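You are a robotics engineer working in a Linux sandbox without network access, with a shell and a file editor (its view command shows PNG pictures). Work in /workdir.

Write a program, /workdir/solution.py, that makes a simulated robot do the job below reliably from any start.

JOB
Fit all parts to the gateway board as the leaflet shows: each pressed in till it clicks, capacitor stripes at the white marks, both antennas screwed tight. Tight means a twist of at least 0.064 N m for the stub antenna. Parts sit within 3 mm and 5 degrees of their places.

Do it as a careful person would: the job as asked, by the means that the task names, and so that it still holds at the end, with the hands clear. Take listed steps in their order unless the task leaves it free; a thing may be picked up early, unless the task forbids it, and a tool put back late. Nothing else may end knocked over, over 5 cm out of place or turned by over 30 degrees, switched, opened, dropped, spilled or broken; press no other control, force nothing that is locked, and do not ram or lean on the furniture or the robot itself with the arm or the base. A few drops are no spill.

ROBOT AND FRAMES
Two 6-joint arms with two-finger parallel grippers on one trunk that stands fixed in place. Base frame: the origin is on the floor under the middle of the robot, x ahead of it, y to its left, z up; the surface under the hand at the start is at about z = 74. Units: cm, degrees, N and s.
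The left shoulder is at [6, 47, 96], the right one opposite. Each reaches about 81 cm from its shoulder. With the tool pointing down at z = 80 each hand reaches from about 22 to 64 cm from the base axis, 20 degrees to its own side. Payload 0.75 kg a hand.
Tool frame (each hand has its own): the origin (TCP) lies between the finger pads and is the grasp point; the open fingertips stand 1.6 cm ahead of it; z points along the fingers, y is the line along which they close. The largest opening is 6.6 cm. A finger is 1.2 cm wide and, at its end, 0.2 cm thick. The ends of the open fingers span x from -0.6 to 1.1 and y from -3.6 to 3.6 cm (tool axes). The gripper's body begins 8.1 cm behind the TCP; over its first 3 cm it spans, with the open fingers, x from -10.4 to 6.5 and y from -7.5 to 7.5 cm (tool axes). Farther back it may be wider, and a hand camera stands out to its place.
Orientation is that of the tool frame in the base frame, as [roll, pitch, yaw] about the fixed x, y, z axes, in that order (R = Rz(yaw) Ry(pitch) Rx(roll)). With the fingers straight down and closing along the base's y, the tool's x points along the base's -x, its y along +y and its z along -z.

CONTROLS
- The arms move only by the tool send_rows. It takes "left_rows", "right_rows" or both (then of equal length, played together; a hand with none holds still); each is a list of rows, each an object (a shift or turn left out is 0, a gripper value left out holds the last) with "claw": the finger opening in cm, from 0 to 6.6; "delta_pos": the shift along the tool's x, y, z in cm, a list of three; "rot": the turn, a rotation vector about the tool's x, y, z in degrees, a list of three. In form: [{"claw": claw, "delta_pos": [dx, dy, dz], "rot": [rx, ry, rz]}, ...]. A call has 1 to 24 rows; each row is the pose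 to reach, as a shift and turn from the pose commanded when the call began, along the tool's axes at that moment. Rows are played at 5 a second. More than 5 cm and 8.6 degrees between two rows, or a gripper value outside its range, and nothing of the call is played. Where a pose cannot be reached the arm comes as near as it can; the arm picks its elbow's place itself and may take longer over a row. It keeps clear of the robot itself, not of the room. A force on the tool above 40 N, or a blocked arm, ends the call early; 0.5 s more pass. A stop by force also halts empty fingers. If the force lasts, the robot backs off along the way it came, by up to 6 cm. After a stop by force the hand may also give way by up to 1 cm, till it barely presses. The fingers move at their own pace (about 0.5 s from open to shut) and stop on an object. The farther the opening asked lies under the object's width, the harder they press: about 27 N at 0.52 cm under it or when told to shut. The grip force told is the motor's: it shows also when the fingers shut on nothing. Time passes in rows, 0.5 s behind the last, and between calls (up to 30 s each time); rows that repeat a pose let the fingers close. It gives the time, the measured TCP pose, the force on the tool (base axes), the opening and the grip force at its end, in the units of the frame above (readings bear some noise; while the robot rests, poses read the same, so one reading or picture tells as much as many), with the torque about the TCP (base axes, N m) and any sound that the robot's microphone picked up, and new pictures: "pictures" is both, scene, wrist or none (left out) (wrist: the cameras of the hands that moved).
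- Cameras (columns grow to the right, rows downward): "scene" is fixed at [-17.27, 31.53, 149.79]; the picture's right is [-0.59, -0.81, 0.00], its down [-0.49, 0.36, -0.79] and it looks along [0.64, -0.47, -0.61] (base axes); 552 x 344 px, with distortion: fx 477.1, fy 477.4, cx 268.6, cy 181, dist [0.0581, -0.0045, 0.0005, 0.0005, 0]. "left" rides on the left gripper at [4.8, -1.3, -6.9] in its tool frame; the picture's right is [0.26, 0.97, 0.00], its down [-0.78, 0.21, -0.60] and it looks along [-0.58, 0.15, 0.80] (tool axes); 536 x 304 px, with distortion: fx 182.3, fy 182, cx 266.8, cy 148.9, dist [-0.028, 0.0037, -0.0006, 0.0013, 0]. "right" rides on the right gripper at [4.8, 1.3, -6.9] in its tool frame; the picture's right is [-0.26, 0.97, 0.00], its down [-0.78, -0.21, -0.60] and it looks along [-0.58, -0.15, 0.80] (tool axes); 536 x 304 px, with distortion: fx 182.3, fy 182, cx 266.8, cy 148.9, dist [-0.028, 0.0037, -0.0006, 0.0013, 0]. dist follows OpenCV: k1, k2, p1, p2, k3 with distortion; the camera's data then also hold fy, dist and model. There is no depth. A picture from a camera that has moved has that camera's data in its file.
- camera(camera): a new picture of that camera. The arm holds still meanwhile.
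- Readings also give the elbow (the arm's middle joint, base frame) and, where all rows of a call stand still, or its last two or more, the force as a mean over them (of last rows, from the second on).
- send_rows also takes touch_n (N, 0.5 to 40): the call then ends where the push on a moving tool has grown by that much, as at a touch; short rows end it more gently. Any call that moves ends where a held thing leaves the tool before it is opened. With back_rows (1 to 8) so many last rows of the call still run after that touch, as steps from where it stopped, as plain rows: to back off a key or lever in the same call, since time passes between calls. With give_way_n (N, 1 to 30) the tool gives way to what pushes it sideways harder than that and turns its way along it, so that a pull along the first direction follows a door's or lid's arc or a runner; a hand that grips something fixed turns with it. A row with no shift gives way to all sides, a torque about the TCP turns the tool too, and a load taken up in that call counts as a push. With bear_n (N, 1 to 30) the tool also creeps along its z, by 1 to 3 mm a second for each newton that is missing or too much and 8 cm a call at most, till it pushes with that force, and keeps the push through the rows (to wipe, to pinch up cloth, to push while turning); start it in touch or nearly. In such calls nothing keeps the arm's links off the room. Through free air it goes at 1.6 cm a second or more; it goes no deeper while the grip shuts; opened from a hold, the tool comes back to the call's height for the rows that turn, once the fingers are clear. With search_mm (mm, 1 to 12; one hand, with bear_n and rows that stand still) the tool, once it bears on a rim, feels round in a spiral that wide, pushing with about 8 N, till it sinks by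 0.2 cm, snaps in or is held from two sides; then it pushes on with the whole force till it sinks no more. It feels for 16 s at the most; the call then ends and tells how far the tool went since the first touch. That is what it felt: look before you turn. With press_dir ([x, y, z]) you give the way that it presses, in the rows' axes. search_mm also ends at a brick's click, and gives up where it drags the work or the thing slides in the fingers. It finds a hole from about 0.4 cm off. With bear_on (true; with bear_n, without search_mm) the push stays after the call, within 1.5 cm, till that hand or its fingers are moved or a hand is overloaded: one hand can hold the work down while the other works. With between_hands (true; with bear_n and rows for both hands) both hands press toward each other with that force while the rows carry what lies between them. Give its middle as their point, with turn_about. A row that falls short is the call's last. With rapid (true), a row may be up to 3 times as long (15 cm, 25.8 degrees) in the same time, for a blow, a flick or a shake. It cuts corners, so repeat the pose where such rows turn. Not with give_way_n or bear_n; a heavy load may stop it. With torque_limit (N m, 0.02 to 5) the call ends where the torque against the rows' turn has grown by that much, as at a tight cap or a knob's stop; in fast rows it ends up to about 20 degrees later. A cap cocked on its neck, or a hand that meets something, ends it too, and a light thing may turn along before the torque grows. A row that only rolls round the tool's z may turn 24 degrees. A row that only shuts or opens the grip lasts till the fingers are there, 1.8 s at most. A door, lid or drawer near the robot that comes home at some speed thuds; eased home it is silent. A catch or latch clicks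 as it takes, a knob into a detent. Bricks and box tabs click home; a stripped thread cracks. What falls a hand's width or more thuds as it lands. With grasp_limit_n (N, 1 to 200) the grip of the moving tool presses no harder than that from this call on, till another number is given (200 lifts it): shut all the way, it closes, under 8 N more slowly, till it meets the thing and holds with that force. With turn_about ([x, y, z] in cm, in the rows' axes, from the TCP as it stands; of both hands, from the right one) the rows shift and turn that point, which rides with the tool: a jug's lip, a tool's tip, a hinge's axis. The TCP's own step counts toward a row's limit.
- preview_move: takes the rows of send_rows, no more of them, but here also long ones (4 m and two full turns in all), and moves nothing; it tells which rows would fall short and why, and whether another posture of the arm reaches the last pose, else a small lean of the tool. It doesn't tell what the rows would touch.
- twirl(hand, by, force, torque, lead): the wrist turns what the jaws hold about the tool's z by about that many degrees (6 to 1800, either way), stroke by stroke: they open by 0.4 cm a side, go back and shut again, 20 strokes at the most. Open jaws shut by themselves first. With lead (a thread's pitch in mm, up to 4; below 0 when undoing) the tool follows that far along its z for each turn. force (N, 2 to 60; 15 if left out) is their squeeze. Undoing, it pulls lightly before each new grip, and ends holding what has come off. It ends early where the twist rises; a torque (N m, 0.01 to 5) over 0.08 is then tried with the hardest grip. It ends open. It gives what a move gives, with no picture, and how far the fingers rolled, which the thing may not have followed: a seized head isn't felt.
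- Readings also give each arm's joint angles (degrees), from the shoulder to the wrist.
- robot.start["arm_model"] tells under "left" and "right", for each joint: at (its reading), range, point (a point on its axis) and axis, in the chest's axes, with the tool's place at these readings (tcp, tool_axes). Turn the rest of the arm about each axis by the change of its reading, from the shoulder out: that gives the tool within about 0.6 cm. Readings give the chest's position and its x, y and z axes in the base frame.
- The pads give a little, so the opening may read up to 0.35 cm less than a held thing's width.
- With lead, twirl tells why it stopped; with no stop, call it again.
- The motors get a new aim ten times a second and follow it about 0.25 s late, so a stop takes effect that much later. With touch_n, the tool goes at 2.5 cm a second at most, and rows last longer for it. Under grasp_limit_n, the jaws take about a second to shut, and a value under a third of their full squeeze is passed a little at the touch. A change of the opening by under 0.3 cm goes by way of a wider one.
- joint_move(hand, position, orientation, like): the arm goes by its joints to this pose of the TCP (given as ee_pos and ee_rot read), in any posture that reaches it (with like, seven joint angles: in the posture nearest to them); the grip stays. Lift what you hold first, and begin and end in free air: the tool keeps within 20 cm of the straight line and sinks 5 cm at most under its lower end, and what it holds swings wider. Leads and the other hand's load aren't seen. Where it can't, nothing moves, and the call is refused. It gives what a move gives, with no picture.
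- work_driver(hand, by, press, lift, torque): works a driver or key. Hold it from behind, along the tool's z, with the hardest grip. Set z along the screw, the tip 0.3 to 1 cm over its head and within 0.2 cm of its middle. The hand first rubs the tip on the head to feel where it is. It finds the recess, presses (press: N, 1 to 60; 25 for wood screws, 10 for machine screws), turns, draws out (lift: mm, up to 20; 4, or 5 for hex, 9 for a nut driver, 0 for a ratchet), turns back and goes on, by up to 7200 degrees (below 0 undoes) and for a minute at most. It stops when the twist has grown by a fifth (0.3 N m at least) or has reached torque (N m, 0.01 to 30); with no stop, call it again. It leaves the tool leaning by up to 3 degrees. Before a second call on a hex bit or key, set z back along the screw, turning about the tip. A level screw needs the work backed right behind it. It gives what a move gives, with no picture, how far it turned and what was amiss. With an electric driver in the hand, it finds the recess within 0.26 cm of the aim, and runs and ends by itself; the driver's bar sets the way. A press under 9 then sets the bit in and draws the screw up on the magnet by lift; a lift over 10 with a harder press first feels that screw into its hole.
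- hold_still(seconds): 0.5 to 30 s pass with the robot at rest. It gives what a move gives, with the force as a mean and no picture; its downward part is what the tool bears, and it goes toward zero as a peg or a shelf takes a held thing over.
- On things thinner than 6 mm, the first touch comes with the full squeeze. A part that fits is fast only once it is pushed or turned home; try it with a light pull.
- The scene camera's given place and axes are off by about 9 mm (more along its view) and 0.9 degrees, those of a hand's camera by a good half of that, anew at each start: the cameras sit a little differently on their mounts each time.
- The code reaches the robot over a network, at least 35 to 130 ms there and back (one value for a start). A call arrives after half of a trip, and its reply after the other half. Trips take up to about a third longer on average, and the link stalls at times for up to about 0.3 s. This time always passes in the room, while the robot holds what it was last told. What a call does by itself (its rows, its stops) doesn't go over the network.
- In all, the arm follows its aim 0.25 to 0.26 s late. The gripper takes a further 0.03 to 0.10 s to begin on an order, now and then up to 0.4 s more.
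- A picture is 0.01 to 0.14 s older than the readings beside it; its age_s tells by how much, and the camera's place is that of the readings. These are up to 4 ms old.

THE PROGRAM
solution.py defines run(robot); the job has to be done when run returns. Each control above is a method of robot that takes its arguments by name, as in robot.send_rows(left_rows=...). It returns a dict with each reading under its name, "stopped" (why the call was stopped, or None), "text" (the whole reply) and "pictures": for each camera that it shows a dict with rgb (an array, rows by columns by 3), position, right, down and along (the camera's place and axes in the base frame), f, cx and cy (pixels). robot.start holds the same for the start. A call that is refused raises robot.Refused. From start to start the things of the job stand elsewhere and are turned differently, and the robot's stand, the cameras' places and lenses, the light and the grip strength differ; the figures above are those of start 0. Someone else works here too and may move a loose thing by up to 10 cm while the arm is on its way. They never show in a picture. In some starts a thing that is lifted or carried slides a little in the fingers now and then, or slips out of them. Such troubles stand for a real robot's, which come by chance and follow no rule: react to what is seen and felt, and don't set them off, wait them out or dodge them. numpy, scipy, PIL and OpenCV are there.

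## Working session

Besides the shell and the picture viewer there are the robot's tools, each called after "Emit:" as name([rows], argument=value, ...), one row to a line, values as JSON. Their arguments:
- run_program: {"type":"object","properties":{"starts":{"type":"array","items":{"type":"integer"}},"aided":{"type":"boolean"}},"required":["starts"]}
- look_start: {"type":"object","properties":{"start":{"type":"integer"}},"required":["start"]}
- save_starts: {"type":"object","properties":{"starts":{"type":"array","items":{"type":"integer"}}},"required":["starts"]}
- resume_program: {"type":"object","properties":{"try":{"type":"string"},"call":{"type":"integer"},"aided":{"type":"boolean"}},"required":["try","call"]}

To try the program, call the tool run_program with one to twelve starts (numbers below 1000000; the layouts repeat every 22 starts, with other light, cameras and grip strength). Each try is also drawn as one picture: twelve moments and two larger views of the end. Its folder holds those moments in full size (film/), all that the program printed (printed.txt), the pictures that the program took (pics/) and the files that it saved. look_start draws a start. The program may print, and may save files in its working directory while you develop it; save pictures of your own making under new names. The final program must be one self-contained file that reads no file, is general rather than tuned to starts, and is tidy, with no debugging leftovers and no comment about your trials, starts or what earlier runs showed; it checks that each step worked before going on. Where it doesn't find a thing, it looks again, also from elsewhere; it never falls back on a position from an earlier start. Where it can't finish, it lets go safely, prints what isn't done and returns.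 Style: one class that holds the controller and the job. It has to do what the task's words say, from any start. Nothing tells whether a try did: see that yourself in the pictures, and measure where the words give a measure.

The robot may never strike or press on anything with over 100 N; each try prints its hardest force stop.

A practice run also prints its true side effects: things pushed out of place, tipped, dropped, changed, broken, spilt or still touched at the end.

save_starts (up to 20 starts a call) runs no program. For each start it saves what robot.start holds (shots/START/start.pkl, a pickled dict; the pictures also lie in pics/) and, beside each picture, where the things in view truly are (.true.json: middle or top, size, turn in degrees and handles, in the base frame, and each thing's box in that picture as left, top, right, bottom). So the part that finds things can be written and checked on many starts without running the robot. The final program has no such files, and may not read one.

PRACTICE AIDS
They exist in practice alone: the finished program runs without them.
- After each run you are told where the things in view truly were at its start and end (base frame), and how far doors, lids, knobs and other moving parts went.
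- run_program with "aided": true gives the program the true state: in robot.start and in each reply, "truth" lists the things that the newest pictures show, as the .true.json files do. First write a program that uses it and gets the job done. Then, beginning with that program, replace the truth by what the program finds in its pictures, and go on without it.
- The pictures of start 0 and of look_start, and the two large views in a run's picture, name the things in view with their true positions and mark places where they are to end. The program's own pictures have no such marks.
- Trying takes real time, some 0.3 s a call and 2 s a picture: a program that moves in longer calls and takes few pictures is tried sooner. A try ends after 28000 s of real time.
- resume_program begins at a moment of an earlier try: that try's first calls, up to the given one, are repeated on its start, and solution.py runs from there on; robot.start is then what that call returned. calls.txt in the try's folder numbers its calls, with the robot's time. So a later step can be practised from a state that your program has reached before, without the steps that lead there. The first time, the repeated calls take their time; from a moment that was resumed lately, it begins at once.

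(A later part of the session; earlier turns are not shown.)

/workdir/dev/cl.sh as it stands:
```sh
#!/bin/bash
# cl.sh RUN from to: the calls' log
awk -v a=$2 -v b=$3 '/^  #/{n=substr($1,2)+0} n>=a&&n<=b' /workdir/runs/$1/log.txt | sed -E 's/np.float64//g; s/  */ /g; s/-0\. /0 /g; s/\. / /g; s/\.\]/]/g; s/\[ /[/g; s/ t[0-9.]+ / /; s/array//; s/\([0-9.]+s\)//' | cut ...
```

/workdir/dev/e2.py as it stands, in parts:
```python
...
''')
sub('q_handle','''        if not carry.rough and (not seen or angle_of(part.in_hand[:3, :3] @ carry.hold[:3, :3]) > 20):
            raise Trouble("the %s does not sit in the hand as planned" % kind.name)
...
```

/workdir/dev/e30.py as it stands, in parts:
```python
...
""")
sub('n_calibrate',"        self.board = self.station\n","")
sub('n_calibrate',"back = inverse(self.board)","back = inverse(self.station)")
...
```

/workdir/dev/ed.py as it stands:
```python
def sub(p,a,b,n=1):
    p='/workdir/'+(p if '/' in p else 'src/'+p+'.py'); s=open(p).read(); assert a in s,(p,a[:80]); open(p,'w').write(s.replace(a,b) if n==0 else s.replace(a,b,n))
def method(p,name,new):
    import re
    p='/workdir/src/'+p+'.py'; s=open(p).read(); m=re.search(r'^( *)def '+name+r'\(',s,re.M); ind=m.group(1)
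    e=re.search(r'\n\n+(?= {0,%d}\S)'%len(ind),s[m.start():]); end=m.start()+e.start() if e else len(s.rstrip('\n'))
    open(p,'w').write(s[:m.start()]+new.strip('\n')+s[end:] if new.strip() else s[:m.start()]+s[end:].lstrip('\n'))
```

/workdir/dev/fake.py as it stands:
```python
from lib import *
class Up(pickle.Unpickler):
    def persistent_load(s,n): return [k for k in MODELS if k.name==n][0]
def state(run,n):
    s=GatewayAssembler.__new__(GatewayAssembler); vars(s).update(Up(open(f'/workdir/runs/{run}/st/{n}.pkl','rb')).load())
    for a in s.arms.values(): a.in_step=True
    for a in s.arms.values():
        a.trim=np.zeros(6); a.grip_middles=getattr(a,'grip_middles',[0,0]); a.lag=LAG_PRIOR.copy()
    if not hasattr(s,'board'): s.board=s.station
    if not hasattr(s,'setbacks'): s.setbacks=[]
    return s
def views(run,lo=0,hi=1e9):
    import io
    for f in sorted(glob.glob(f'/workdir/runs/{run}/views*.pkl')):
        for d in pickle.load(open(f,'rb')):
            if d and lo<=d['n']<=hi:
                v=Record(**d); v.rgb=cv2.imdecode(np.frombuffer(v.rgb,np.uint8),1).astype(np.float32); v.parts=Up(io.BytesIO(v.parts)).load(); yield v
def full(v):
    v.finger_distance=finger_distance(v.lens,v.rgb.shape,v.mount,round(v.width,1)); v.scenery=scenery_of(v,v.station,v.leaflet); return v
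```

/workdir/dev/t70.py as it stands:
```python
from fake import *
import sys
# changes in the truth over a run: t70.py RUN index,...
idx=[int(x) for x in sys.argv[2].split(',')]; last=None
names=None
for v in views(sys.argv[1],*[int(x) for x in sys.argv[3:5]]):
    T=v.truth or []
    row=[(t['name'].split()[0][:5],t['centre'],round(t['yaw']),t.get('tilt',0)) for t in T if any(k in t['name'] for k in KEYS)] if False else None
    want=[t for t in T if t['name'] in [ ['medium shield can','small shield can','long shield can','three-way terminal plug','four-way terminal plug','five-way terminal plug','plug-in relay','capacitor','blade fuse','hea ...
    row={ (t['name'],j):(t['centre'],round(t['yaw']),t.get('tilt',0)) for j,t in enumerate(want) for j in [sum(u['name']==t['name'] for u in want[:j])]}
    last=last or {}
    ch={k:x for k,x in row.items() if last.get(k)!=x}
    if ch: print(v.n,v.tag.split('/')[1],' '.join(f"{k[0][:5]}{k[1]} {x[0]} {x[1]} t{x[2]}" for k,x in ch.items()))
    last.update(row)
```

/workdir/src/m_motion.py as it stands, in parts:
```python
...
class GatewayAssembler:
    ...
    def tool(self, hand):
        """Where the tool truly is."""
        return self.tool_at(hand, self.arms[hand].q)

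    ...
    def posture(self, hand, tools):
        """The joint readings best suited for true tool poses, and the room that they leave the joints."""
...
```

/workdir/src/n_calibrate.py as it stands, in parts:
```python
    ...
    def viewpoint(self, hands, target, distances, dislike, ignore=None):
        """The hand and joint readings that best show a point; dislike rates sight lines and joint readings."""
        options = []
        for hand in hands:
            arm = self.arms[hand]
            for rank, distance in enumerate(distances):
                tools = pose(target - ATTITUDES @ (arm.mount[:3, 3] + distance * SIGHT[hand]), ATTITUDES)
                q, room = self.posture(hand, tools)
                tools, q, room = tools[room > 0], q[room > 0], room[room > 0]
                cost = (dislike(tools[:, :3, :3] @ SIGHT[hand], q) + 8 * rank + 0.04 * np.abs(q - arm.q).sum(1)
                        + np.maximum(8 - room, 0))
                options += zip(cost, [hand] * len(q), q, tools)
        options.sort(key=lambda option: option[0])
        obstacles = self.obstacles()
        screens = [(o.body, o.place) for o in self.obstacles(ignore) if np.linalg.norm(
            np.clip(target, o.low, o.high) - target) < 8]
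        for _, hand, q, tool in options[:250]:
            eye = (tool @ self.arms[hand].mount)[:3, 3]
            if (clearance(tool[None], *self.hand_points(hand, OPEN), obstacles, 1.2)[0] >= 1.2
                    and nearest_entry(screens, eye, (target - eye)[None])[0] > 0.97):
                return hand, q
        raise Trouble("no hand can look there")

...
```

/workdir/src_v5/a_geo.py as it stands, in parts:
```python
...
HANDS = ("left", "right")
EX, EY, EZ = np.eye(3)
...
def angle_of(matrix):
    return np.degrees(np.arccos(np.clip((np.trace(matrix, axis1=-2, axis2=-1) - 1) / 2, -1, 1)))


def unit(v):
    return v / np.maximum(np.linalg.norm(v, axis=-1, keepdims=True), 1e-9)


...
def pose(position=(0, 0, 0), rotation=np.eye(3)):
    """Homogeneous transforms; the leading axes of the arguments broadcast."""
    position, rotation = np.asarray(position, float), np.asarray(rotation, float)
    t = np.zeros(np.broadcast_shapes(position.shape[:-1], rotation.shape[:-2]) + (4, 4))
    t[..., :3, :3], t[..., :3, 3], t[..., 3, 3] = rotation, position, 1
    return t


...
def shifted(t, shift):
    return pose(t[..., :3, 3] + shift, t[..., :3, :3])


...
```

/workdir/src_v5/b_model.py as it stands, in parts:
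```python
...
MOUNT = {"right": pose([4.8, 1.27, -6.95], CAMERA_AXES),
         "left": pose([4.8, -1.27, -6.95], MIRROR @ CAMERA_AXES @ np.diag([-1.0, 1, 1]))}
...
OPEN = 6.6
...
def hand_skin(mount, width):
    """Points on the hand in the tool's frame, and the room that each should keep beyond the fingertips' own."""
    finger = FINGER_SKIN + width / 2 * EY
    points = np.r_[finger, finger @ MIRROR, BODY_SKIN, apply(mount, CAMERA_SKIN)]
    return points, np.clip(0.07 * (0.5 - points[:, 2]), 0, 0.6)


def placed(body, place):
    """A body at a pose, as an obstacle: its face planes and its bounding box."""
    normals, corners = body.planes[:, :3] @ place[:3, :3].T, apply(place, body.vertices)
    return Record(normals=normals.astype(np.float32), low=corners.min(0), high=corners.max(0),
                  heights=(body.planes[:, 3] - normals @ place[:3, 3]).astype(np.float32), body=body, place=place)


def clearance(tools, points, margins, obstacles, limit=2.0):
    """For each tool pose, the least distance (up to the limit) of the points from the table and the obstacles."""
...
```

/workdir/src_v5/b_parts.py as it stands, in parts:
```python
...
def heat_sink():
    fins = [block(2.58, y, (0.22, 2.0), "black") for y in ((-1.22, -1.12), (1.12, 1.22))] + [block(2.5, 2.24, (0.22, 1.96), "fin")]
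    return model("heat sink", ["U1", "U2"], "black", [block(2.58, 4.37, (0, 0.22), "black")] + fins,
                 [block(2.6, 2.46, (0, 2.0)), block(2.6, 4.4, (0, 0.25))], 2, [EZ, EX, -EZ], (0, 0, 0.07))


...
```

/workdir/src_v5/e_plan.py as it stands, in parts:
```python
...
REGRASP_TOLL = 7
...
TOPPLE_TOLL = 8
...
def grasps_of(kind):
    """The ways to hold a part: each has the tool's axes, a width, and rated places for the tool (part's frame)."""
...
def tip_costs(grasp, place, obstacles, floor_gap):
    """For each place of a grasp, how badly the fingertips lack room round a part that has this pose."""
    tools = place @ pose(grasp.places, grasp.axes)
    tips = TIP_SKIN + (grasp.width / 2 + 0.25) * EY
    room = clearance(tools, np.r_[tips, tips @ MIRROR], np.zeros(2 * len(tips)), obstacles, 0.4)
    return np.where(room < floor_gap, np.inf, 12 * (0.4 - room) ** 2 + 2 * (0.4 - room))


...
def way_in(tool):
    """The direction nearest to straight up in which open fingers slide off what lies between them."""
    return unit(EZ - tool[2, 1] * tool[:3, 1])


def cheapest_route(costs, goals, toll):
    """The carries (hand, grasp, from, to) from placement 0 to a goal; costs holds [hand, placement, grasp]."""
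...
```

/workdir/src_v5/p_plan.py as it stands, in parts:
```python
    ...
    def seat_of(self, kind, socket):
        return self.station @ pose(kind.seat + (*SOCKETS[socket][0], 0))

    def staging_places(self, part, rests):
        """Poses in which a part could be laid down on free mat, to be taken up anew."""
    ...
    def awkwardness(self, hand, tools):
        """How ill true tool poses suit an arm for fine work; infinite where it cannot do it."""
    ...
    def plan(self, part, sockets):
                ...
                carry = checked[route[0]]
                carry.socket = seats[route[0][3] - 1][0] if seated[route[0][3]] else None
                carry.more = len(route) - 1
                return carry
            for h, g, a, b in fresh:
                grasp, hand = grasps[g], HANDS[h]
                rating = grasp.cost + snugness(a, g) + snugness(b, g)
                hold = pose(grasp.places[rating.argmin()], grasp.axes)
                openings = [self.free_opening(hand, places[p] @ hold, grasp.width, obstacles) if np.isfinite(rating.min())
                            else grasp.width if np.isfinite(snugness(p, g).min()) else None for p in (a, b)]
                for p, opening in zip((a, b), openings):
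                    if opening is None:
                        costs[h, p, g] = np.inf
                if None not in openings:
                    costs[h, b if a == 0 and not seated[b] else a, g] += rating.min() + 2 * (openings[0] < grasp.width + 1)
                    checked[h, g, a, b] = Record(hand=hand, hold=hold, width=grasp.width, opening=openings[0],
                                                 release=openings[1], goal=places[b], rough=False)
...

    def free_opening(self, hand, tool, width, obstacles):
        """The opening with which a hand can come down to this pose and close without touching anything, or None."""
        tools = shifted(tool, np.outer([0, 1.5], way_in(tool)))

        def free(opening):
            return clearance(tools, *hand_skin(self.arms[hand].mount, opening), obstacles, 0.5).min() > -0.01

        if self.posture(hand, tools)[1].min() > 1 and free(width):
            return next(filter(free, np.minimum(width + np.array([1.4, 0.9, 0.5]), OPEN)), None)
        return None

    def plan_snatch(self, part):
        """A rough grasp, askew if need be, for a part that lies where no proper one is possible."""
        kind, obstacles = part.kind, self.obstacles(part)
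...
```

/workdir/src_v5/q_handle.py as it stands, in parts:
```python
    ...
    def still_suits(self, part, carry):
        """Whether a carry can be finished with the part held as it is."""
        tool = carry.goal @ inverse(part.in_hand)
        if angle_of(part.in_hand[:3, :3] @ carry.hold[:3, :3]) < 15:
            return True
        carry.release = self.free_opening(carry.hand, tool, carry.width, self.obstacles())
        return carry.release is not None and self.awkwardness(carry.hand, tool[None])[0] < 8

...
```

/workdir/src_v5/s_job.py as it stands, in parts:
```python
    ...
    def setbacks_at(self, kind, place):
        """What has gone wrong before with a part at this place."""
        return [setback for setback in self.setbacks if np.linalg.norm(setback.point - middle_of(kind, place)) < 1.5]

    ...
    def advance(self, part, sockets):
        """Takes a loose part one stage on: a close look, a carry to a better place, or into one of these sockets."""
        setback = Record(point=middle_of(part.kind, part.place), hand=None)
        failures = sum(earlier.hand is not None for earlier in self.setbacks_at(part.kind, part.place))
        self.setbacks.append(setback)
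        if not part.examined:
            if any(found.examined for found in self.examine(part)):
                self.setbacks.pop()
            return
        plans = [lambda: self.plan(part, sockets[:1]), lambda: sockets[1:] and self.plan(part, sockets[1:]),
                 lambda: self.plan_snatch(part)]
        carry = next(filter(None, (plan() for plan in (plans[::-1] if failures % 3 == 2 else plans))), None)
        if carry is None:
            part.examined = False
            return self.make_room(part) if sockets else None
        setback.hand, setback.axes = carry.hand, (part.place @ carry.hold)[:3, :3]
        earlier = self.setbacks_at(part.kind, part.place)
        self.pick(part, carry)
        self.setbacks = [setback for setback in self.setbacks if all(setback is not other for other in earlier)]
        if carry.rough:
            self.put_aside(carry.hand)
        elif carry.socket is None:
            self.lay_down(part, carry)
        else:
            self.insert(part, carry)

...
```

```bash
cd /workdir/dev; ./cl.sh 027_start18 246 340 150 | grep -v "line_up\|REFIT 1 \[-\?0 -\?0 -\?0"; python t70.py 027_start18 8 240 400
```

```text
 #246 travel/go_over r* [0.21 -13.39 5.65] rv [6.6 -44.6 88.9] F [14 -2 -3] w 1.84 32.0 
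 #247 travel/go_over r* [-5.42 -1.76 2.12] rv [-0.2 0 -0.4] F [2 1 4] w 1.84 31.6 
REFIT 1 [-0.42 0 -0.19 0 -0.19 0 ] 
 #248 creep/sight_socket r* [-5.6 -1.72 1.3 ] rv [-0.1 0.2 0.2] F [-2 -1 3] w 1.84 32.1 
SIGHT_SOCKET seat [-5.63 -1.65 0.18] fix [-0.06 -0.05 -0.02] part-seat [0.03 -0.07 1.12 0.01 0.15 0.18] 
 #253 dip/touch_down r* [-5.6 -1.8 0.41] rv [-0.3 0.5 -0.1] F [-2 -1 4] w 1.84 31.4 
 #254 bear/feel_in r* [-5.77 -1.97 -0.09] rv [-0.3 1.1 -0.5] F [-2 -1 3] w 1.84 31.2 
 #255 bear/feel_in r* [-5.74 -1.97 -0.13] rv [0 1 -0.7] F [-1 -1 13] w 1.84 31.3 
 #256 bear/feel_in r* [-5.7 -1.92 -0.18] rv [0.6 0.9 -1 ] F [-2 -1 17] w 1.84 31.4 
FEEL_IN red fuse False off [-0.07 -0.27 -0.36 0.7 0.87 -1.06] depth 0.65 
 #257 dip/hop r* [-5.31 -1.8 0.88] rv [1 -0.4 -0.8] F [2 1 -5] w 1.84 31.9 
 #258 dip/hop r* [-5.22 -1.83 1.09] rv [1 -0.7 -0.8] F [4 1 -5] w 1.84 31.4 
 #259 rest/insert r* [-5.14 -1.81 1.16] rv [1 -0.9 -0.7] F [1 1 -1] w 1.84 31.6 
 #263 dip/touch_down r* [-5.67 -1.59 0.41] rv [-0.1 0.5 -0.2] F [-6 -1 4] w 1.84 32.0 
 #264 bear/feel_in r* [-5.68 -1.54 0.38] rv [0.1 0.7 -0.4] F [-2 -1 10] w 1.84 31.9 
FEEL_IN red fuse True off [-0.04 0.11 0.19 0.17 0.69 -0.45] depth 0.65 
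 #265 creep/press_home r* [-5.61 -1.53 0.39] rv [0.2 0.6 -0.6] F [-6 -2 8] w 1.84 31.8 
 #266 bear/press_home r* [-5.56 -1.51 0.38] rv [0.2 0.6 -0.8] F [-2 0 13] w 1.84 31.2 
 #267 bear/press_home r* [-5.63 -1.43 0.33] rv [0.3 1 -1.1] F [2 2 16] w 1.85 32.1 
 #268 bear/press_home r* [-5.88 -1.72 -0.27] rv [0 1.9 -1.6] F [0 -1 16] w 1.84 31.4 
 #269 bear/press_home r* [-5.85 -1.6 -0.42] rv [0.6 1.9 -1.8] F [2 0 24] w 1.85 31.9 
 #270 bear/press_home r* [-5.86 -1.56 -0.39] rv [0.8 2.1 -1.9] F [-6 -2 8] w 1.84 31.8 
PRESS_HOME red fuse False off [-0.22 0.09 -0.57 0.87 2.1 -1.98] 
 #271 rest/stands_in r* [-5.86 -1.54 -0.35] rv [0.7 2.2 -1.9] F [-1 0 0] w 1.84 31.8 
STANDS_IN False 
 #272 dip/hop r* [-5.32 -1.41 0.95] rv [1.1 0.9 -1.7] F [1 0 -6] w 1.84 31.7 
 #273 dip/hop r* [-5.19 -1.43 1.11] rv [1 0.5 -1.7] F [-1 0 -6] w 1.84 31.6 
 #274 rest/insert r* [-5.19 -1.4 1.2 ] rv [1.1 0.5 -1.6] F [-2 0 -2] w 1.84 31.6 
TROUBLE the red fuse has shifted in the fingers
 #275 rest/recover r* [-5.18 -1.4 1.2 ] rv [1.1 0.5 -1.6] F [-1 -1 -2] w 1.84 31.9 
 #276 lift/recover r* [-5.09 -1.39 3.82] rv [1.1 0.5 -1.4] F [0 1 -6] w 1.84 31.7 
 #277 travel/go_over r* [-16.4 -4.58 -1.34] rv [-28.9 5.1 -20.1] F [2 0 3] w 1.84 31.9 
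REFIT 1 [0.27 0 -0.01 0 -8.58 0 ] 
 #278 creep/lay_down r* [-16.64 -4.23 -2.66] rv [-28.7 5.3 -19.4] F [6 4 -4] w 1.84 31.3 
 #279 rest/let_go r [-16.71 -4.37 0.31] z [0.04 0.14 -0.99] F [-2 -1 -2] w 3.31 0.0 
 #280 lift/let_go r [-16.63 -4.31 3.81] z [0.04 0.14 -0.99] F [-1 1 -6] w 3.31 0.0 
CHECKPOINT 280 red fuse [37.1 -28.5 74.2] up[0 1 0.05] m0.97 cpu 75
 #281 travel/look_from r [-15.35 -5.78 3.68] z [0 0.4 -0.92] F [2 1 2] w 3.31 0.0 
 #282 rest/look_from r [-15.47 -5.81 3.64] z [-0.01 0.4 -0.91] F [-3 0 -2] w 6.63 0.0 
PERCEIVE red fuse [36.2 -31 74.2] up[0 1 0.05] m1.49 
CHECKPOINT 282 red fuse [36.2 -31 74.2] up[0 1 0.05] m1.49 cpu 76
 #283 travel/look_from r [-15.5 -5.73 3.72] z [-0.18 0.11 -0.98] F [-6 -4 2] w 6.63 0.0 
 #284 travel/look_from r [-18.49 -3.07 3.11] z [0 -0.41 -0.91] F [-3 -7 3] w 6.63 0.1 
PERCEIVE red fuse [36.3 -31 74.4] up[0 1 0.05] m1.20 ex 
CHECKPOINT 284 red fuse [36.3 -31 74.4] up[0 1 0.05] m1.20 ex cpu 78
PLAN red fuse [36.3 -31 74.4] up[0 1 0.05] m1.20 ex -> right F1 more0 slant 47>40 w1.85+1.4 tip[0 0.12 1.27] y[-1 0 0] camup -0.7>0.6 
 #285 travel/go_over r [-16.69 -5.14 1.76] z [-0.26 -0.69 -0.68] F [-6 -4 4] w 6.63 0.1 
 #286 rest/pick r [-16.71 -5.14 1.77] z [-0.26 -0.69 -0.68] F [-3 -2 -1] w 3.21 0.1 
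 #287 creep/pick r [-16.92 -5.37 0.14] z [-0.25 -0.69 -0.68] F [1 2 3] w 3.21 0.1 
 #289 creep/pick r [-16.85 -5.21 -0.69] z [-0.25 -0.68 -0.68] F [-9 -6 10] w 3.24 0.7 
 #290 creep/pick r [-16.85 -5.21 -0.68] z [-0.26 -0.68 -0.68] F [-6 -4 13] w 3.19 0.4 
 #291 creep/pick r [-16.85 -5.21 -0.68] z [-0.26 -0.68 -0.68] F [-5 -4 12] w 3.19 0.2 
 #293 rest/pick r [-16.87 -5.2 -0.69] z [-0.26 -0.69 -0.68] F [4 3 -0] w 1.8 32.9 
 #294 lift/pick r* [-17.66 -7.24 0.48] rv [20.3 111.8 119.4] F [8 6 -8] w 1.8 32.7 
REFIT 1 [0.1 0 -0.01 0 12.42 0 ] 
 #295 travel/go_over r* [-11.72 -4.17 5.6 ] rv [-13 -45.6 -86.9] F [-9 -7 1] w 1.8 32.2 
 #296 travel/go_over r* [-5.57 -1.65 2.12] rv [0 0 -0.1] F [0 1 2] w 1.8 33.1 
 #297 creep/sight_socket r* [-5.63 -1.64 1.2 ] rv [0 0.2 -0.1] F [-6 -5 2] w 1.8 32.8 
SIGHT_SOCKET seat [-5.61 -1.55 0.21] fix [-0.04 0.05 0.01] part-seat [-0.03 -0.09 0.99 -0.04 0.12 -0.17] 
 #299 dip/touch_down r* [-5.7 -1.48 0.58] rv [0.3 0.6 0.2] F [-9 -6 3] w 1.8 33.4 
 #300 bear/feel_in r* [-5.68 -1.43 0.37] rv [0.3 0.5 0.5] F [2 3 4] w 1.8 33.5 
FEEL_IN red fuse True off [-0.07 0.12 0.16 0.25 0.45 0.42] depth 0.65 
 #301 creep/press_home r* [-5.7 -1.38 0.29] rv [0.3 0.5 0.5] F [-6 -4 3] w 1.8 33.4 
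 #302 bear/press_home r* [-5.65 -1.39 0.23] rv [0.2 0.4 0.7] F [-1 -1 10] w 1.8 33.0 
 #303 bear/press_home r* [-5.66 -1.4 0.2 ] rv [0.2 0.4 0.8] F [3 4 16] w 1.8 32.9 
 #304 bear/press_home r* [-5.63 -1.42 0.18] rv [-0.1 0.3 1.1] F [2 2 21] w 1.8 32.9 
 #305 bear/press_home r* [-5.61 -1.45 0.17] rv [-0.3 0.3 1.4] F [2 3 24] w 1.8 33.4 
 #306 bear/press_home r* [-5.62 -1.45 0.13] rv [-0.4 0.2 1.6] F [0 0 28] w 1.8 33.0 
 #307 bear/press_home r* [-5.68 -1.44 -0.08] rv [-0.5 0.4 2.1] F [4 3 29] w 1.82 33.5 
 #308 bear/press_home r* [-5.72 -1.35 -0.07] rv [-0.8 0.4 2.5] F [-5 -2 11] w 1.84 32.4 
PRESS_HOME red fuse False off [-0.12 0.21 -0.28 -0.84 0.29 2.46] 
 #309 rest/stands_in r* [-5.7 -1.33 -0.07] rv [-0.8 0.4 2.5] F [4 3 0] w 1.84 33.0 
STANDS_IN True 
 #310 let_go/insert r [-5.72 0.04 2.48] z [0.02 -0.47 -0.88] F [5 4 -0] w 3.3 0.1 
 #311 lift/let_go r [-5.68 0.08 5.91] z [0.02 -0.46 -0.89] F [0 0 -7] w 3.3 0.0 
 #312 rest/press_top r [-5.61 0.14 5.93] z [0.02 -0.46 -0.89] F [2 1 -1] w 0.0 24.9 
 #313 travel/go_over r [-5.22 -1.7 5.83] z [0 0 -1] F [1 1 4] w 0.0 25.1 
 #314 creep/press_top r [-5.24 -1.69 4.83] z [-0.01 -0.01 -1 ] F [-6 -3 3] w 0.0 25.3 
 #319 dip/touch_down r [-5.16 -1.69 3.77] z [-0.03 -0.02 -1 ] F [0 -1 3] w 0.0 25.6 
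 #320 bear/press_top r [-5.65 -1.95 2.79] z [-0.05 -0.03 -1 ] F [1 1 2] w 0.0 25.5 
 #321 lift/press_top r [-5.55 -1.86 6.41] z [-0.05 -0.02 -1 ] F [3 0 -6] w 0.0 25.0 
 #322 rest/press_top r [-5.6 -1.86 6.51] z [-0.05 -0.02 -1 ] F [-3 -1 -1] w 6.6 0.0 
PRESS_TOP ('red fuse', np.False_, []) 
CHECKPOINT 322 relay [54.5 15.2 76.2] up[0 0 1] m1.10 cpu 80
 #323 travel/park r [-23.16 -21.75 22.06] z [0.03 0.03 -1 ] F [6 2 2] w 6.6 0.0 
 #324 travel/look_from l [1.09 40.48 4.02] z [0 -0.21 -0.98] F [-15 9 2] w 6.57 0.1 
 #325 travel/look_from l [0.54 39.55 4.35] z [0.18 0.1 -0.98] F [-14 10 2] w 6.57 0.0 
PERCEIVE relay [54.6 15.2 76.1] up[0 0.01 1 ] m1.15 ex 
CHECKPOINT 325 relay [50.1 -64.6 76.1] up[0 0 1] m1.00 cpu 82
 #326 travel/park l [-23.25 72.17 21.59] z [0.02 0.01 -1 ] F [8 -1 2] w 6.57 0.0 
 #327 travel/look_from r [-5.57 -38.83 5.54] z [0.2 0 -0.98] F [-8 4 2] w 6.6 0.0 
 #328 travel/look_from r [-6.6 -42.59 4.77] z [0.65 0.36 -0.67] F [2 -2 4] w 6.6 0.0 
PERCEIVE relay [50.1 -64.5 76.2] up[-0.01 0 1 ] m1.10 ex; orange radio card [53 -63.9 75.6] up[0.98 -0.22 0.02] m0.96 ex lean 
CHECKPOINT 328 relay [35.4 20.4 75.7] up[0 0 1] m0.98 cpu 84
 #329 travel/park r [-12.48 -25.18 15.49] z [0.19 0.46 -0.87] F [8 -4 -2] w 6.6 0.0 
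 #330 travel/park r [-23.21 -21.83 22.05] z [0.04 0.02 -1 ] F [7 0 1] w 6.6 0.0 
 #331 travel/look_from l [-17.84 45.71 3.75] z [0 -0.21 -0.98] F [-6 6 2] w 6.57 0.0 
 #332 travel/look_from l [-16.77 45.95 3.52] z [-0.18 -0.1 -0.98] F [1 -1 4] w 6.57 0.0 
PERCEIVE relay [35.6 20.4 75.7] up[-0.01 0.01 1 ] m1.03 ex 
 #333 travel/park l [-23.36 72.04 21.6 ] z [0.02 0.02 -1 ] F [8 -1 2] w 6.57 0.1 
 #334 travel/look_from r [-13.33 -6.96 12.66] z [-0.2 0.35 -0.91] F [-9 -2 1] w 6.6 0.0 
 #335 travel/look_from r [-11.66 -4.38 12.59] z [-0.2 0.35 -0.91] F [-9 -3 -0] w 6.6 0.1 
 #336 travel/look_from r [-13.4 -10.76 12.6 ] z [0 -0.21 -0.98] F [9 3 -2] w 6.6 0.1 
 #337 travel/look_from r [-13.43 7.33 12.42] z [0 0 -1] F [-8 -8 -1] w 6.6 0.0 
PERCEIVE 
 #338 travel/look_from r [-7.21 -4.36 11.59] z [0 0 -1] F [11 5 -2] w 6.6 0.1 
 #339 travel/look_from r [-3.93 4.08 11.64] z [0 0.21 -0.98] F [-8 -6 1] w 6.6 0.1 
PERCEIVE red fuse [48 -25.1 76.9] up[0 1 0.06] m0.64 ex 
SEARCH (False,) 
CHECKPOINT 339 red fuse [48 -25.1 76.9] up[0 1 0.06] m0.64 ex cpu 100
PLAN_SNATCH red fuse [48 -25.1 76.9] up[0 1 0.06] m0.64 ex right cost 2.5 slant 2 y[-1 0 0.01] w1.9 o2.7 
 #340 travel/go_over r [-5.47 -0.67 4.12] z [0 0.03 -1 ] F [0 2 2] w 6.6 0.1 
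245 pick blade0 [53.3, -55.2, 77.5] -67 t86 blade1 [47.3, -29.2, 77.8] -90 t1
247 go_over blade0 [47.6, -27.1, 80.0] 87 t23
248 sight_socket blade0 [47.4, -26.7, 79.2] 87 t23
259 insert blade0 [47.9, -26.8, 79.1] 87 t24 blade1 [47.3, -29.2, 77.8] -90 t0
271 stands_in blade0 [47.2, -26.8, 77.8] 90 t44
274 insert blade0 [47.8, -26.6, 79.4] 89 t44
277 go_over blade0 [36.8, -29.0, 76.7] 68 t74
282 look_from blade0 [35.7, -31.3, 74.2] 70 t87
294 pick blade0 [35.7, -31.3, 77.1] 76 t86
296 go_over blade0 [47.4, -26.5, 79.7] -89 t12
297 sight_socket blade0 [47.3, -26.5, 78.7] -90 t12
309 stands_in blade0 [47.3, -26.2, 77.8] -88 t8
313 go_over blade0 [47.4, -25.3, 77.0] -90 t65
347 pick blade0 [47.4, -25.3, 80.1] -94 t63 blade1 [47.4, -29.2, 77.8] -90 t0
349 go_over blade0 [36.5, -29.4, 75.6] 165 t63
355 look_from blade0 [36.4, -29.4, 74.2] 169 t87
364 pick blade0 [36.5, -29.4, 77.4] 170 t86
365 go_over blade0 [36.3, -29.2, 75.4] 91 t86
371 look_from blade0 [36.3, -29.1, 74.2] 91 t87
379 pick blade0 [36.3, -29.1, 77.2] 94 t87
381 go_over blade0 [47.5, -26.5, 79.6] 90 t1
382 sight_socket blade0 [47.4, -26.5, 78.7] 90 t1
395 look_from blade0 [47.4, -26.6, 77.8] 90 t1 blade1 [47.3, -29.2, 77.8] -90 t0
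```

```bash
cd /workdir/dev; awk '/^  #/{n=substr($1,2)+0} n>=950&&n<=1200' ../runs/027_start11/log.txt | grep -v "^  #\|^REFIT 1\|CHECKP" | cut -c1-210 | head -60
```

```text
STROKE ([17, 11, 13, 9], np.False_) (0.1s)
STROKE ([18, 11, 12, 14], np.False_) (0.1s)
STROKE ([15, 14, 21, 32], np.True_) (0.1s)
STROKE ([30, 21, 28], np.True_) (0.0s)
PERCEIVE antenna [43.7 10.9 77.3] up[-0.  0.  1.] m0.64 ex (0.4s)
PLAN antenna [43.7 10.9 77.3] up[-0.  0.  1.] m0.64 ex NONE (10.0s)
PLAN_SNATCH antenna [43.7 10.9 77.3] up[-0.  0.  1.] m0.64 ex left cost 0.0 slant 29 y[-0.96  0.27 -0.02] w1.1 o2.2 (0.8s)
PERCEIVE antenna [33.9 24.8 76.8] up[-0.01 -0.    1.  ] m0.78 ex (0.4s)
PLAN antenna [33.9 24.8 76.8] up[-0.01 -0.    1.  ] m0.78 ex NONE (10.4s)
PLAN_SNATCH antenna [33.9 24.8 76.8] up[-0.01 -0.    1.  ] m0.78 ex left cost 0.0 slant 29 y[-0.69 -0.72 -0.  ] w1.1 o2.2 (0.4s)
PERCEIVE antenna [33.8 24.9 76.8] up[ 0. -0.  1.] m0.75 ex (0.6s)
PLAN antenna [33.8 24.9 76.8] up[ 0. -0.  1.] m0.75 ex NONE (10.5s)
PLAN_SNATCH antenna [33.8 24.9 76.8] up[ 0. -0.  1.] m0.75 ex left cost 0.0 slant 45 y[ 0.28 -0.96 -0.01] w1.1 o2.2 (0.4s)
TROUBLE it found no way there; nothing moved
PERCEIVE antenna [34.1 24.9 76.8] up[-0. -0.  1.] m0.80 ex (0.5s)
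PLAN antenna [34.1 24.9 76.8] up[-0. -0.  1.] m0.80 ex NONE (10.7s)
PLAN_SNATCH antenna [34.1 24.9 76.8] up[-0. -0.  1.] m0.80 ex left cost 0.0 slant 30 y[-0.96  0.26 -0.  ] w1.1 o2.2 (0.4s)
PERCEIVE antenna [34.  25.  76.8] up[-0.  0.  1.] m0.74 ex (0.4s)
PLAN antenna [34.  25.  76.8] up[-0.  0.  1.] m0.74 ex NONE (9.9s)
PLAN_SNATCH antenna [34.  25.  76.8] up[-0.  0.  1.] m0.74 ex left cost 0.0 slant 31 y[-0.26  0.97 -0.01] w1.1 o2.2 (0.4s)
PERCEIVE antenna [33.9 24.9 76.7] up[ 0.01 -0.    1.  ] m0.72 ex (0.4s)
PLAN antenna [33.9 24.9 76.7] up[ 0.01 -0.    1.  ] m0.72 ex NONE (10.2s)
PLAN_SNATCH antenna [33.9 24.9 76.7] up[ 0.01 -0.    1.  ] m0.72 ex left cost 0.0 slant 27 y[-0.97 -0.26  0.01] w1.1 o2.2 (0.4s)
PERCEIVE antenna [33.9 25.  76.7] up[ 0.01 -0.    1.  ] m0.76 ex (0.4s)
PLAN antenna [33.9 25.  76.7] up[ 0.01 -0.    1.  ] m0.76 ex NONE (10.6s)
PLAN_SNATCH antenna [33.9 25.  76.7] up[ 0.01 -0.    1.  ] m0.76 ex left cost 0.0 slant 30 y[-0.27  0.96  0.01] w1.1 o2.2 (0.4s)
PERCEIVE antenna [34.2 25.  76.7] up[ 0. -0.  1.] m0.79 ex (0.6s)
PLAN antenna [34.2 25.  76.7] up[ 0. -0.  1.] m0.79 ex NONE (12.3s)
PLAN_SNATCH antenna [34.2 25.  76.7] up[ 0. -0.  1.] m0.79 ex left cost 0.0 slant 42 y[-0.97 -0.25  0.  ] w1.1 o2.2 (0.5s)
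PERCEIVE antenna [34.1 24.8 76.8] up[-0.    0.01  1.  ] m0.73 ex (0.6s)
PLAN antenna [34.1 24.8 76.8] up[-0.    0.01  1.  ] m0.73 ex NONE (13.2s)
PLAN_SNATCH antenna [34.1 24.8 76.8] up[-0.    0.01  1.  ] m0.73 ex left cost 0.0 slant 46 y[0.72 0.7  0.01] w1.1 o2.2 (0.4s)
TROUBLE it found no way there; nothing moved
TROUBLE the left hand lost its part
PERCEIVE antenna [35.2  6.8 74.7] up[1.   0.   0.05] m0.39 (1.2s)
SEARCH (False,) (1.7s)
PERCEIVE antenna [35.1  6.7 74.7] up[ 1.   -0.    0.05] m0.81 ex (0.7s)
PLAN antenna [35.1  6.7 74.7] up[ 1.   -0.    0.05] m0.81 ex -> left None more2 slant 12>12 w1.13+1.4 tip[-0.24  0.    2.18] y[-0. -1.  0.] camup 0.2>0.2 (10.1s)
PERCEIVE antenna [34.5 25.1 74.8] up[1.   0.   0.05] m0.75 ex (0.5s)
PLAN antenna [34.5 25.1 74.8] up[1.   0.   0.05] m0.75 ex -> left None more1 slant 42>45 w1.13+1.4 tip[-0.24  0.    2.18] y[-0. -1.  0.] camup 0.7>-0.7 (2.6s)
PERCEIVE antenna [29.6 -0.6 76.8] up[-0.   -0.01  1.  ] m0.75 ex (0.6s)
PLAN antenna [29.6 -0.6 76.8] up[-0.   -0.01  1.  ] m0.75 ex -> right ANT2 more0 slant 1>0 w1.13+1.4 tip[-0.06 -0.1   1.7 ] y[ 0.87 -0.5   0.  ] camup -0.0>0.0 (1.3s)
SIGHT_SOCKET seat [  6.04 -11.85   0.4 ] fix [ 0.11  0.05 -0.1 ] part-seat [0.05 0.03 1.16 0.19 0.17 0.25] (1.1s)
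FEEL_IN antenna True off [ 0.01 -0.12  0.18 -0.19  0.62 -0.43] depth 0.70 (0.0s)
PRESS_HOME antenna True off [ 0.02 -0.12  0.17 -0.19  0.62 -0.43] (0.0s)
PLAN_STROKES ('ANT2', 'right', 0, np.int64(176), 1.3) (0.9s)
```

```bash
cd /workdir/dev; python - <<'E'
from ed import *
method('p_plan','plan','''
    def grasp_costs(self, part, places, seated):
        """What it costs each hand to hold a part at each of these places with each of its grasps, before the fingertips' room."""
        kind, grasps = part.kind, grasps_of(part.kind)
        usual = pose([grasp.places[grasp.cost.argmin()] for grasp in grasps], [grasp.axes for grasp in grasps])
        ups, first = places[:, 2, :3], np.arange(len(places)) == 0
        leans = np.degrees(np.arccos(np.clip(-ups @ usual[:, :3, 2].T, -1, 1)))
        cants = np.degrees(np.arcsin(np.abs(ups @ usual[:, :3, 1].T).clip(0, 1)))
        able = np.nonzero((leans < 58) & (cants < np.where(first, 50, 35)[:, None]))
        costs = np.full((2, *leans.shape), np.inf, np.float32)
        for i, hand in enumerate(HANDS):
            costs[i][able] = self.awkwardness(hand, places[able[0]] @ usual[able[1]]) * (1 + 0.5 * seated[able[0]])
        costs[:, 0] += (0 if part.flat else 1) * leans[0] / 20
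        if len(kind.bulk) == 2 and kind.name != "heat sink":
            costs[:, ~first & ~seated & (ups[:, 2] > 0.9)] += TOPPLE_TOLL
        camera_rise = unit((usual @ MOUNT["right"])[:, :3, 3] - kind.height * EZ)[:, 2]
        costs[:, seated] += np.where(camera_rise < 0.55, np.inf, 0) if kind.name == "capacitor" else 3 * (camera_rise < 0.38)
        for p in np.nonzero(first | seated)[0]:
            axes = (places[p] @ usual)[:, :3, :3]
            for setback in self.setbacks_at(kind, places[p]):
                if setback.hand:
                    costs[HANDS.index(setback.hand), p, angle_of(axes @ setback.axes.T) < 25] += 4
            # A part that is seated between the hand and a free socket would be in the way there.
            for gap in (places[seated] - places[p])[:, :3, 3] if seated[p] else ():
                costs[:, p] += 1.2 * np.maximum(axes[:, :, 2] @ gap, 0) * (np.linalg.norm(gap) < 4)
        return costs

    def plan(self, part, sockets):
        """The first carry on the best route of a part into one of these sockets, or with none to a free spot."""
        kind, grasps, obstacles = part.kind, grasps_of(part.kind), self.obstacles(part)
        seats = [(socket, self.seat_of(kind, socket) @ pose(rotation=spin)) for socket in sockets for spin in kind.symmetry[:4]]
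        places = np.array([part.place] + [seat for _, seat in seats] + list(self.staging_places(part, kind.rests)))
        seated = (np.arange(len(places)) > 0) & (np.arange(len(places)) <= len(seats))
        costs, checked, best = self.grasp_costs(part, places, seated), {}, Record(cost=np.inf, carry=None)

        @functools.cache
        def snugness(p, g):
            own = [placed(body, places[p]) for body in kind.bulk[1:]]
            return tip_costs(grasps[g], places[p], obstacles + own, 0.12 if seated[p] else 0.02)

        def check(h, g, a, b):
            grasp, hand = grasps[g], HANDS[h]
            rating = grasp.cost + snugness(a, g) + snugness(b, g)
            hold = pose(grasp.places[rating.argmin()], grasp.axes)
            openings = [self.free_opening(hand, places[p] @ hold, grasp.width, obstacles) if np.isfinite(rating.min())
                        else grasp.width if np.isfinite(snugness(p, g).min()) else None for p in (a, b)]
            for p, opening in zip((a, b), openings):
                if opening is None:
                    costs[h, p, g] = np.inf
            if None not in openings:
                cramped = 0.5 - self.room_on_board(hand, places[b] @ hold, grasp.width)
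                costs[h, b if a == 0 and not seated[b] else a, g] += rating.min() + 2 * (openings[0] < grasp.width + 1) + 10 * cramped
                checked[h, g, a, b] = Record(hand=hand, hold=hold, width=grasp.width, opening=openings[0], release=openings[1],
                                             goal=places[b], socket=seats[b - 1][0] if seated[b] else None, rough=False)

        def total(route):
            return sum(costs[h, a, g] + costs[h, b, g] + REGRASP_TOLL for h, g, a, b in route)

        for margin in np.arange(0.01, 8, 0.01):
            route = cheapest_route(costs, seated if sockets else np.arange(len(places)) > 0, REGRASP_TOLL)
            if route is None or total(route) > best.cost - margin:
                break
            for carry in set(route) - set(checked):
                check(*carry)
            if set(route) <= set(checked) and total(route) < best.cost:
                best = Record(cost=total(route), carry=checked[route[0]])
                best.carry.more = len(route) - 1
        return best.carry

    def room_on_board(self, hand, tool, width):
        """How far a hand at this pose stays from the seated parts, up to half a cm."""
        neighbours = [placed(body, part.place) for part in self.seated() for body in part.kind.bulk]
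        return clearance(shifted(tool, 0 * EZ)[None], *hand_skin(self.arms[hand].mount, width), neighbours, 0.5, False)[0]
''')
sub('p_plan','clearance(shifted(tool, 0 * EZ)[None], *hand_skin(self.arms[hand].mount, width), neighbours, 0.5, False)[0]',
 'clearance(tool[None], *hand_skin(self.arms[hand].mount, width), neighbours, 0.5)[0]')
sub('p_plan','cramped = 0.5 - self.room_on_board(hand, places[b] @ hold, grasp.width)','cramped = 0.5 - self.room_on_board(hand, places[b] @ hold, grasp.width) if seated[b] else 0')
method('p_plan','free_opening','''
    def free_opening(self, hand, tool, width, obstacles):
        """The opening with which a hand comes down to this pose well between the part and its neighbours, or None."""
        tools = shifted(tool, np.outer([0, 1.5], way_in(tool)))

        def free(extra):
            return clearance(tools, *hand_skin(self.arms[hand].mount, min(width + extra, OPEN)), obstacles, 0.5).min() > -0.01

        steps = len(list(itertools.takewhile(free, (0, 0.5, 0.9, 1.4, 1.9))))
        if steps > 1 and self.posture(hand, tools)[1].min() > 1:
            return min(width + (0.5, 0.7, 1.05, 1.4)[steps - 2], OPEN)
        return None
''')
sub('q_handle','carry.hold[:3, :3]) < 15:','carry.hold[:3, :3]) < 6:')
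sub('s_job','''        plans = [lambda: self.plan(part, sockets[:1]), lambda: sockets[1:] and self.plan(part, sockets[1:]),
                 lambda: self.plan_snatch(part)]''','''        first = 1 if len(part.kind.sockets) > 2 else 2
        plans = [lambda: self.plan(part, sockets[:first]), lambda: sockets[first:] and self.plan(part, sockets[first:]),
                 lambda: self.plan_snatch(part)]''')
sub('b_parts','[EZ, EX, -EZ], (0, 0, 0.07))','[EZ, EX, -EZ], (0, 0, 0.22))')
sub('n_calibrate','''        screens = [(o.body, o.place) for o in self.obstacles(ignore) if np.linalg.norm(
            np.clip(target, o.low, o.high) - target) < 8]''','''        screens = [(o.body, o.place) for o in self.obstacles(ignore) if 0.1 < (o.normals @ target + o.heights).max() < 8]''')
E
sed -n 1,20p ../src/a_geo.py; cat t64.py | head -50
```

```text
"""Fits all parts to the gateway board in the order of the leaflet. Units: cm, degrees, N, s."""
import contextlib
import itertools
import re
from types import SimpleNamespace as Record

import cv2
import numpy as np
from scipy.spatial import ConvexHull
from scipy.spatial.transform import Rotation

Trouble = RuntimeError

# ---------------------------------------------------------------- geometry

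HANDS = ("left", "right")
EX, EY, EZ = np.eye(3)
DOWN = np.diag([-1.0, 1.0, -1.0])


from fake import *
from t63 import ALL,st
import sys
s=state('018_start0',52); rng=np.random.default_rng(int(sys.argv[1]))
for a in s.arms.values(): a.base=np.eye(4); a.held=None
NAME={'medium':'medium','small':'small','long':'long','heat':'heat','blade':'fuse','three':'3-','four':'4-','five':'5-','plug':'relay','capacitor':'capac','radio':'card','stub':'anten'}
def mk(t):
    w=t['name'].replace('-',' ').split()[0]; kind=[k for k in MODELS if NAME[w] in k.name][0]
    hs=np.array([np.ptp(apply(r,kind.hull.vertices)[:,2]) for r in kind.rests]); h=np.ptp(t['foot_top_z'])
    i=np.argmin(np.abs(slant(-kind.rests[:,2,:3])-t['tilt'])/30+np.abs(hs-h)+rng.uniform(0,.1,len(hs))); c=np.array(t['centre']); P=pose((c[0],c[1],74),about(EZ,rng.uniform(0,360)))@kind.rests[i]
    sk=skin(kind.hull,.4); ob=[placed(b,s.station) for b in CARRIER+TRAYS+POCKETS]
    for _ in range(40):
        if clearance(P[None],sk,np.zeros(len(sk)),ob)[0]>-.03: break
        P=shifted(P,.06*EZ)
    return Record(kind=kind,place=P,flat=True,match=1,state='loose',examined=True,t=t)
if __name__=='__main__':
  R=[]
  for n in range(int(sys.argv[2]),20,2):
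    s.station=st[n]; s.parts=[mk(t) for t in ALL if t['n']==n]; s.setbacks=[]
    for _ in range(100):
        s.leaflet=s.station@pose([20.5,rng.uniform(-12,12),TABLE_LEVEL]); L=placed(LEAFLET,s.leaflet)
        if all((L.normals@p.place[:3,3]+L.heights).max()>2 for p in s.parts): break
    for p in s.parts:
        t0=time.time(); c=s.plan(p,p.kind.sockets[:1]); t1=time.time(); k=0
        if c is None:
            c=s.plan_snatch(p); k=1+(c is None); T=p.place@c.hold if c else None
            print(n,p.kind.name,'r%.0f'%p.t['r'],p.t['loc'].round(0),'z%.1f'%(apply(p.place,p.kind.hull.vertices)[:,2].min()-74),'%.1fs %.1fs'%(t1-t0,time.time()-t1),'NONE' if c is None else f"cost {c.cost:.1f} lean {slant(T[:3,2]):.0f} cant {np.degrees(np.arcsin(T[2,1])):.0f} y{c.hold[:3,1].round(2)}",flush=True)
        R.append((k,t1-t0,getattr(c,'more',0)))
  R=np.array(R); print(np.bincount(R[:,0].astype(int)),R[:,1].mean(),np.bincount(R[:,2].astype(int)))
```

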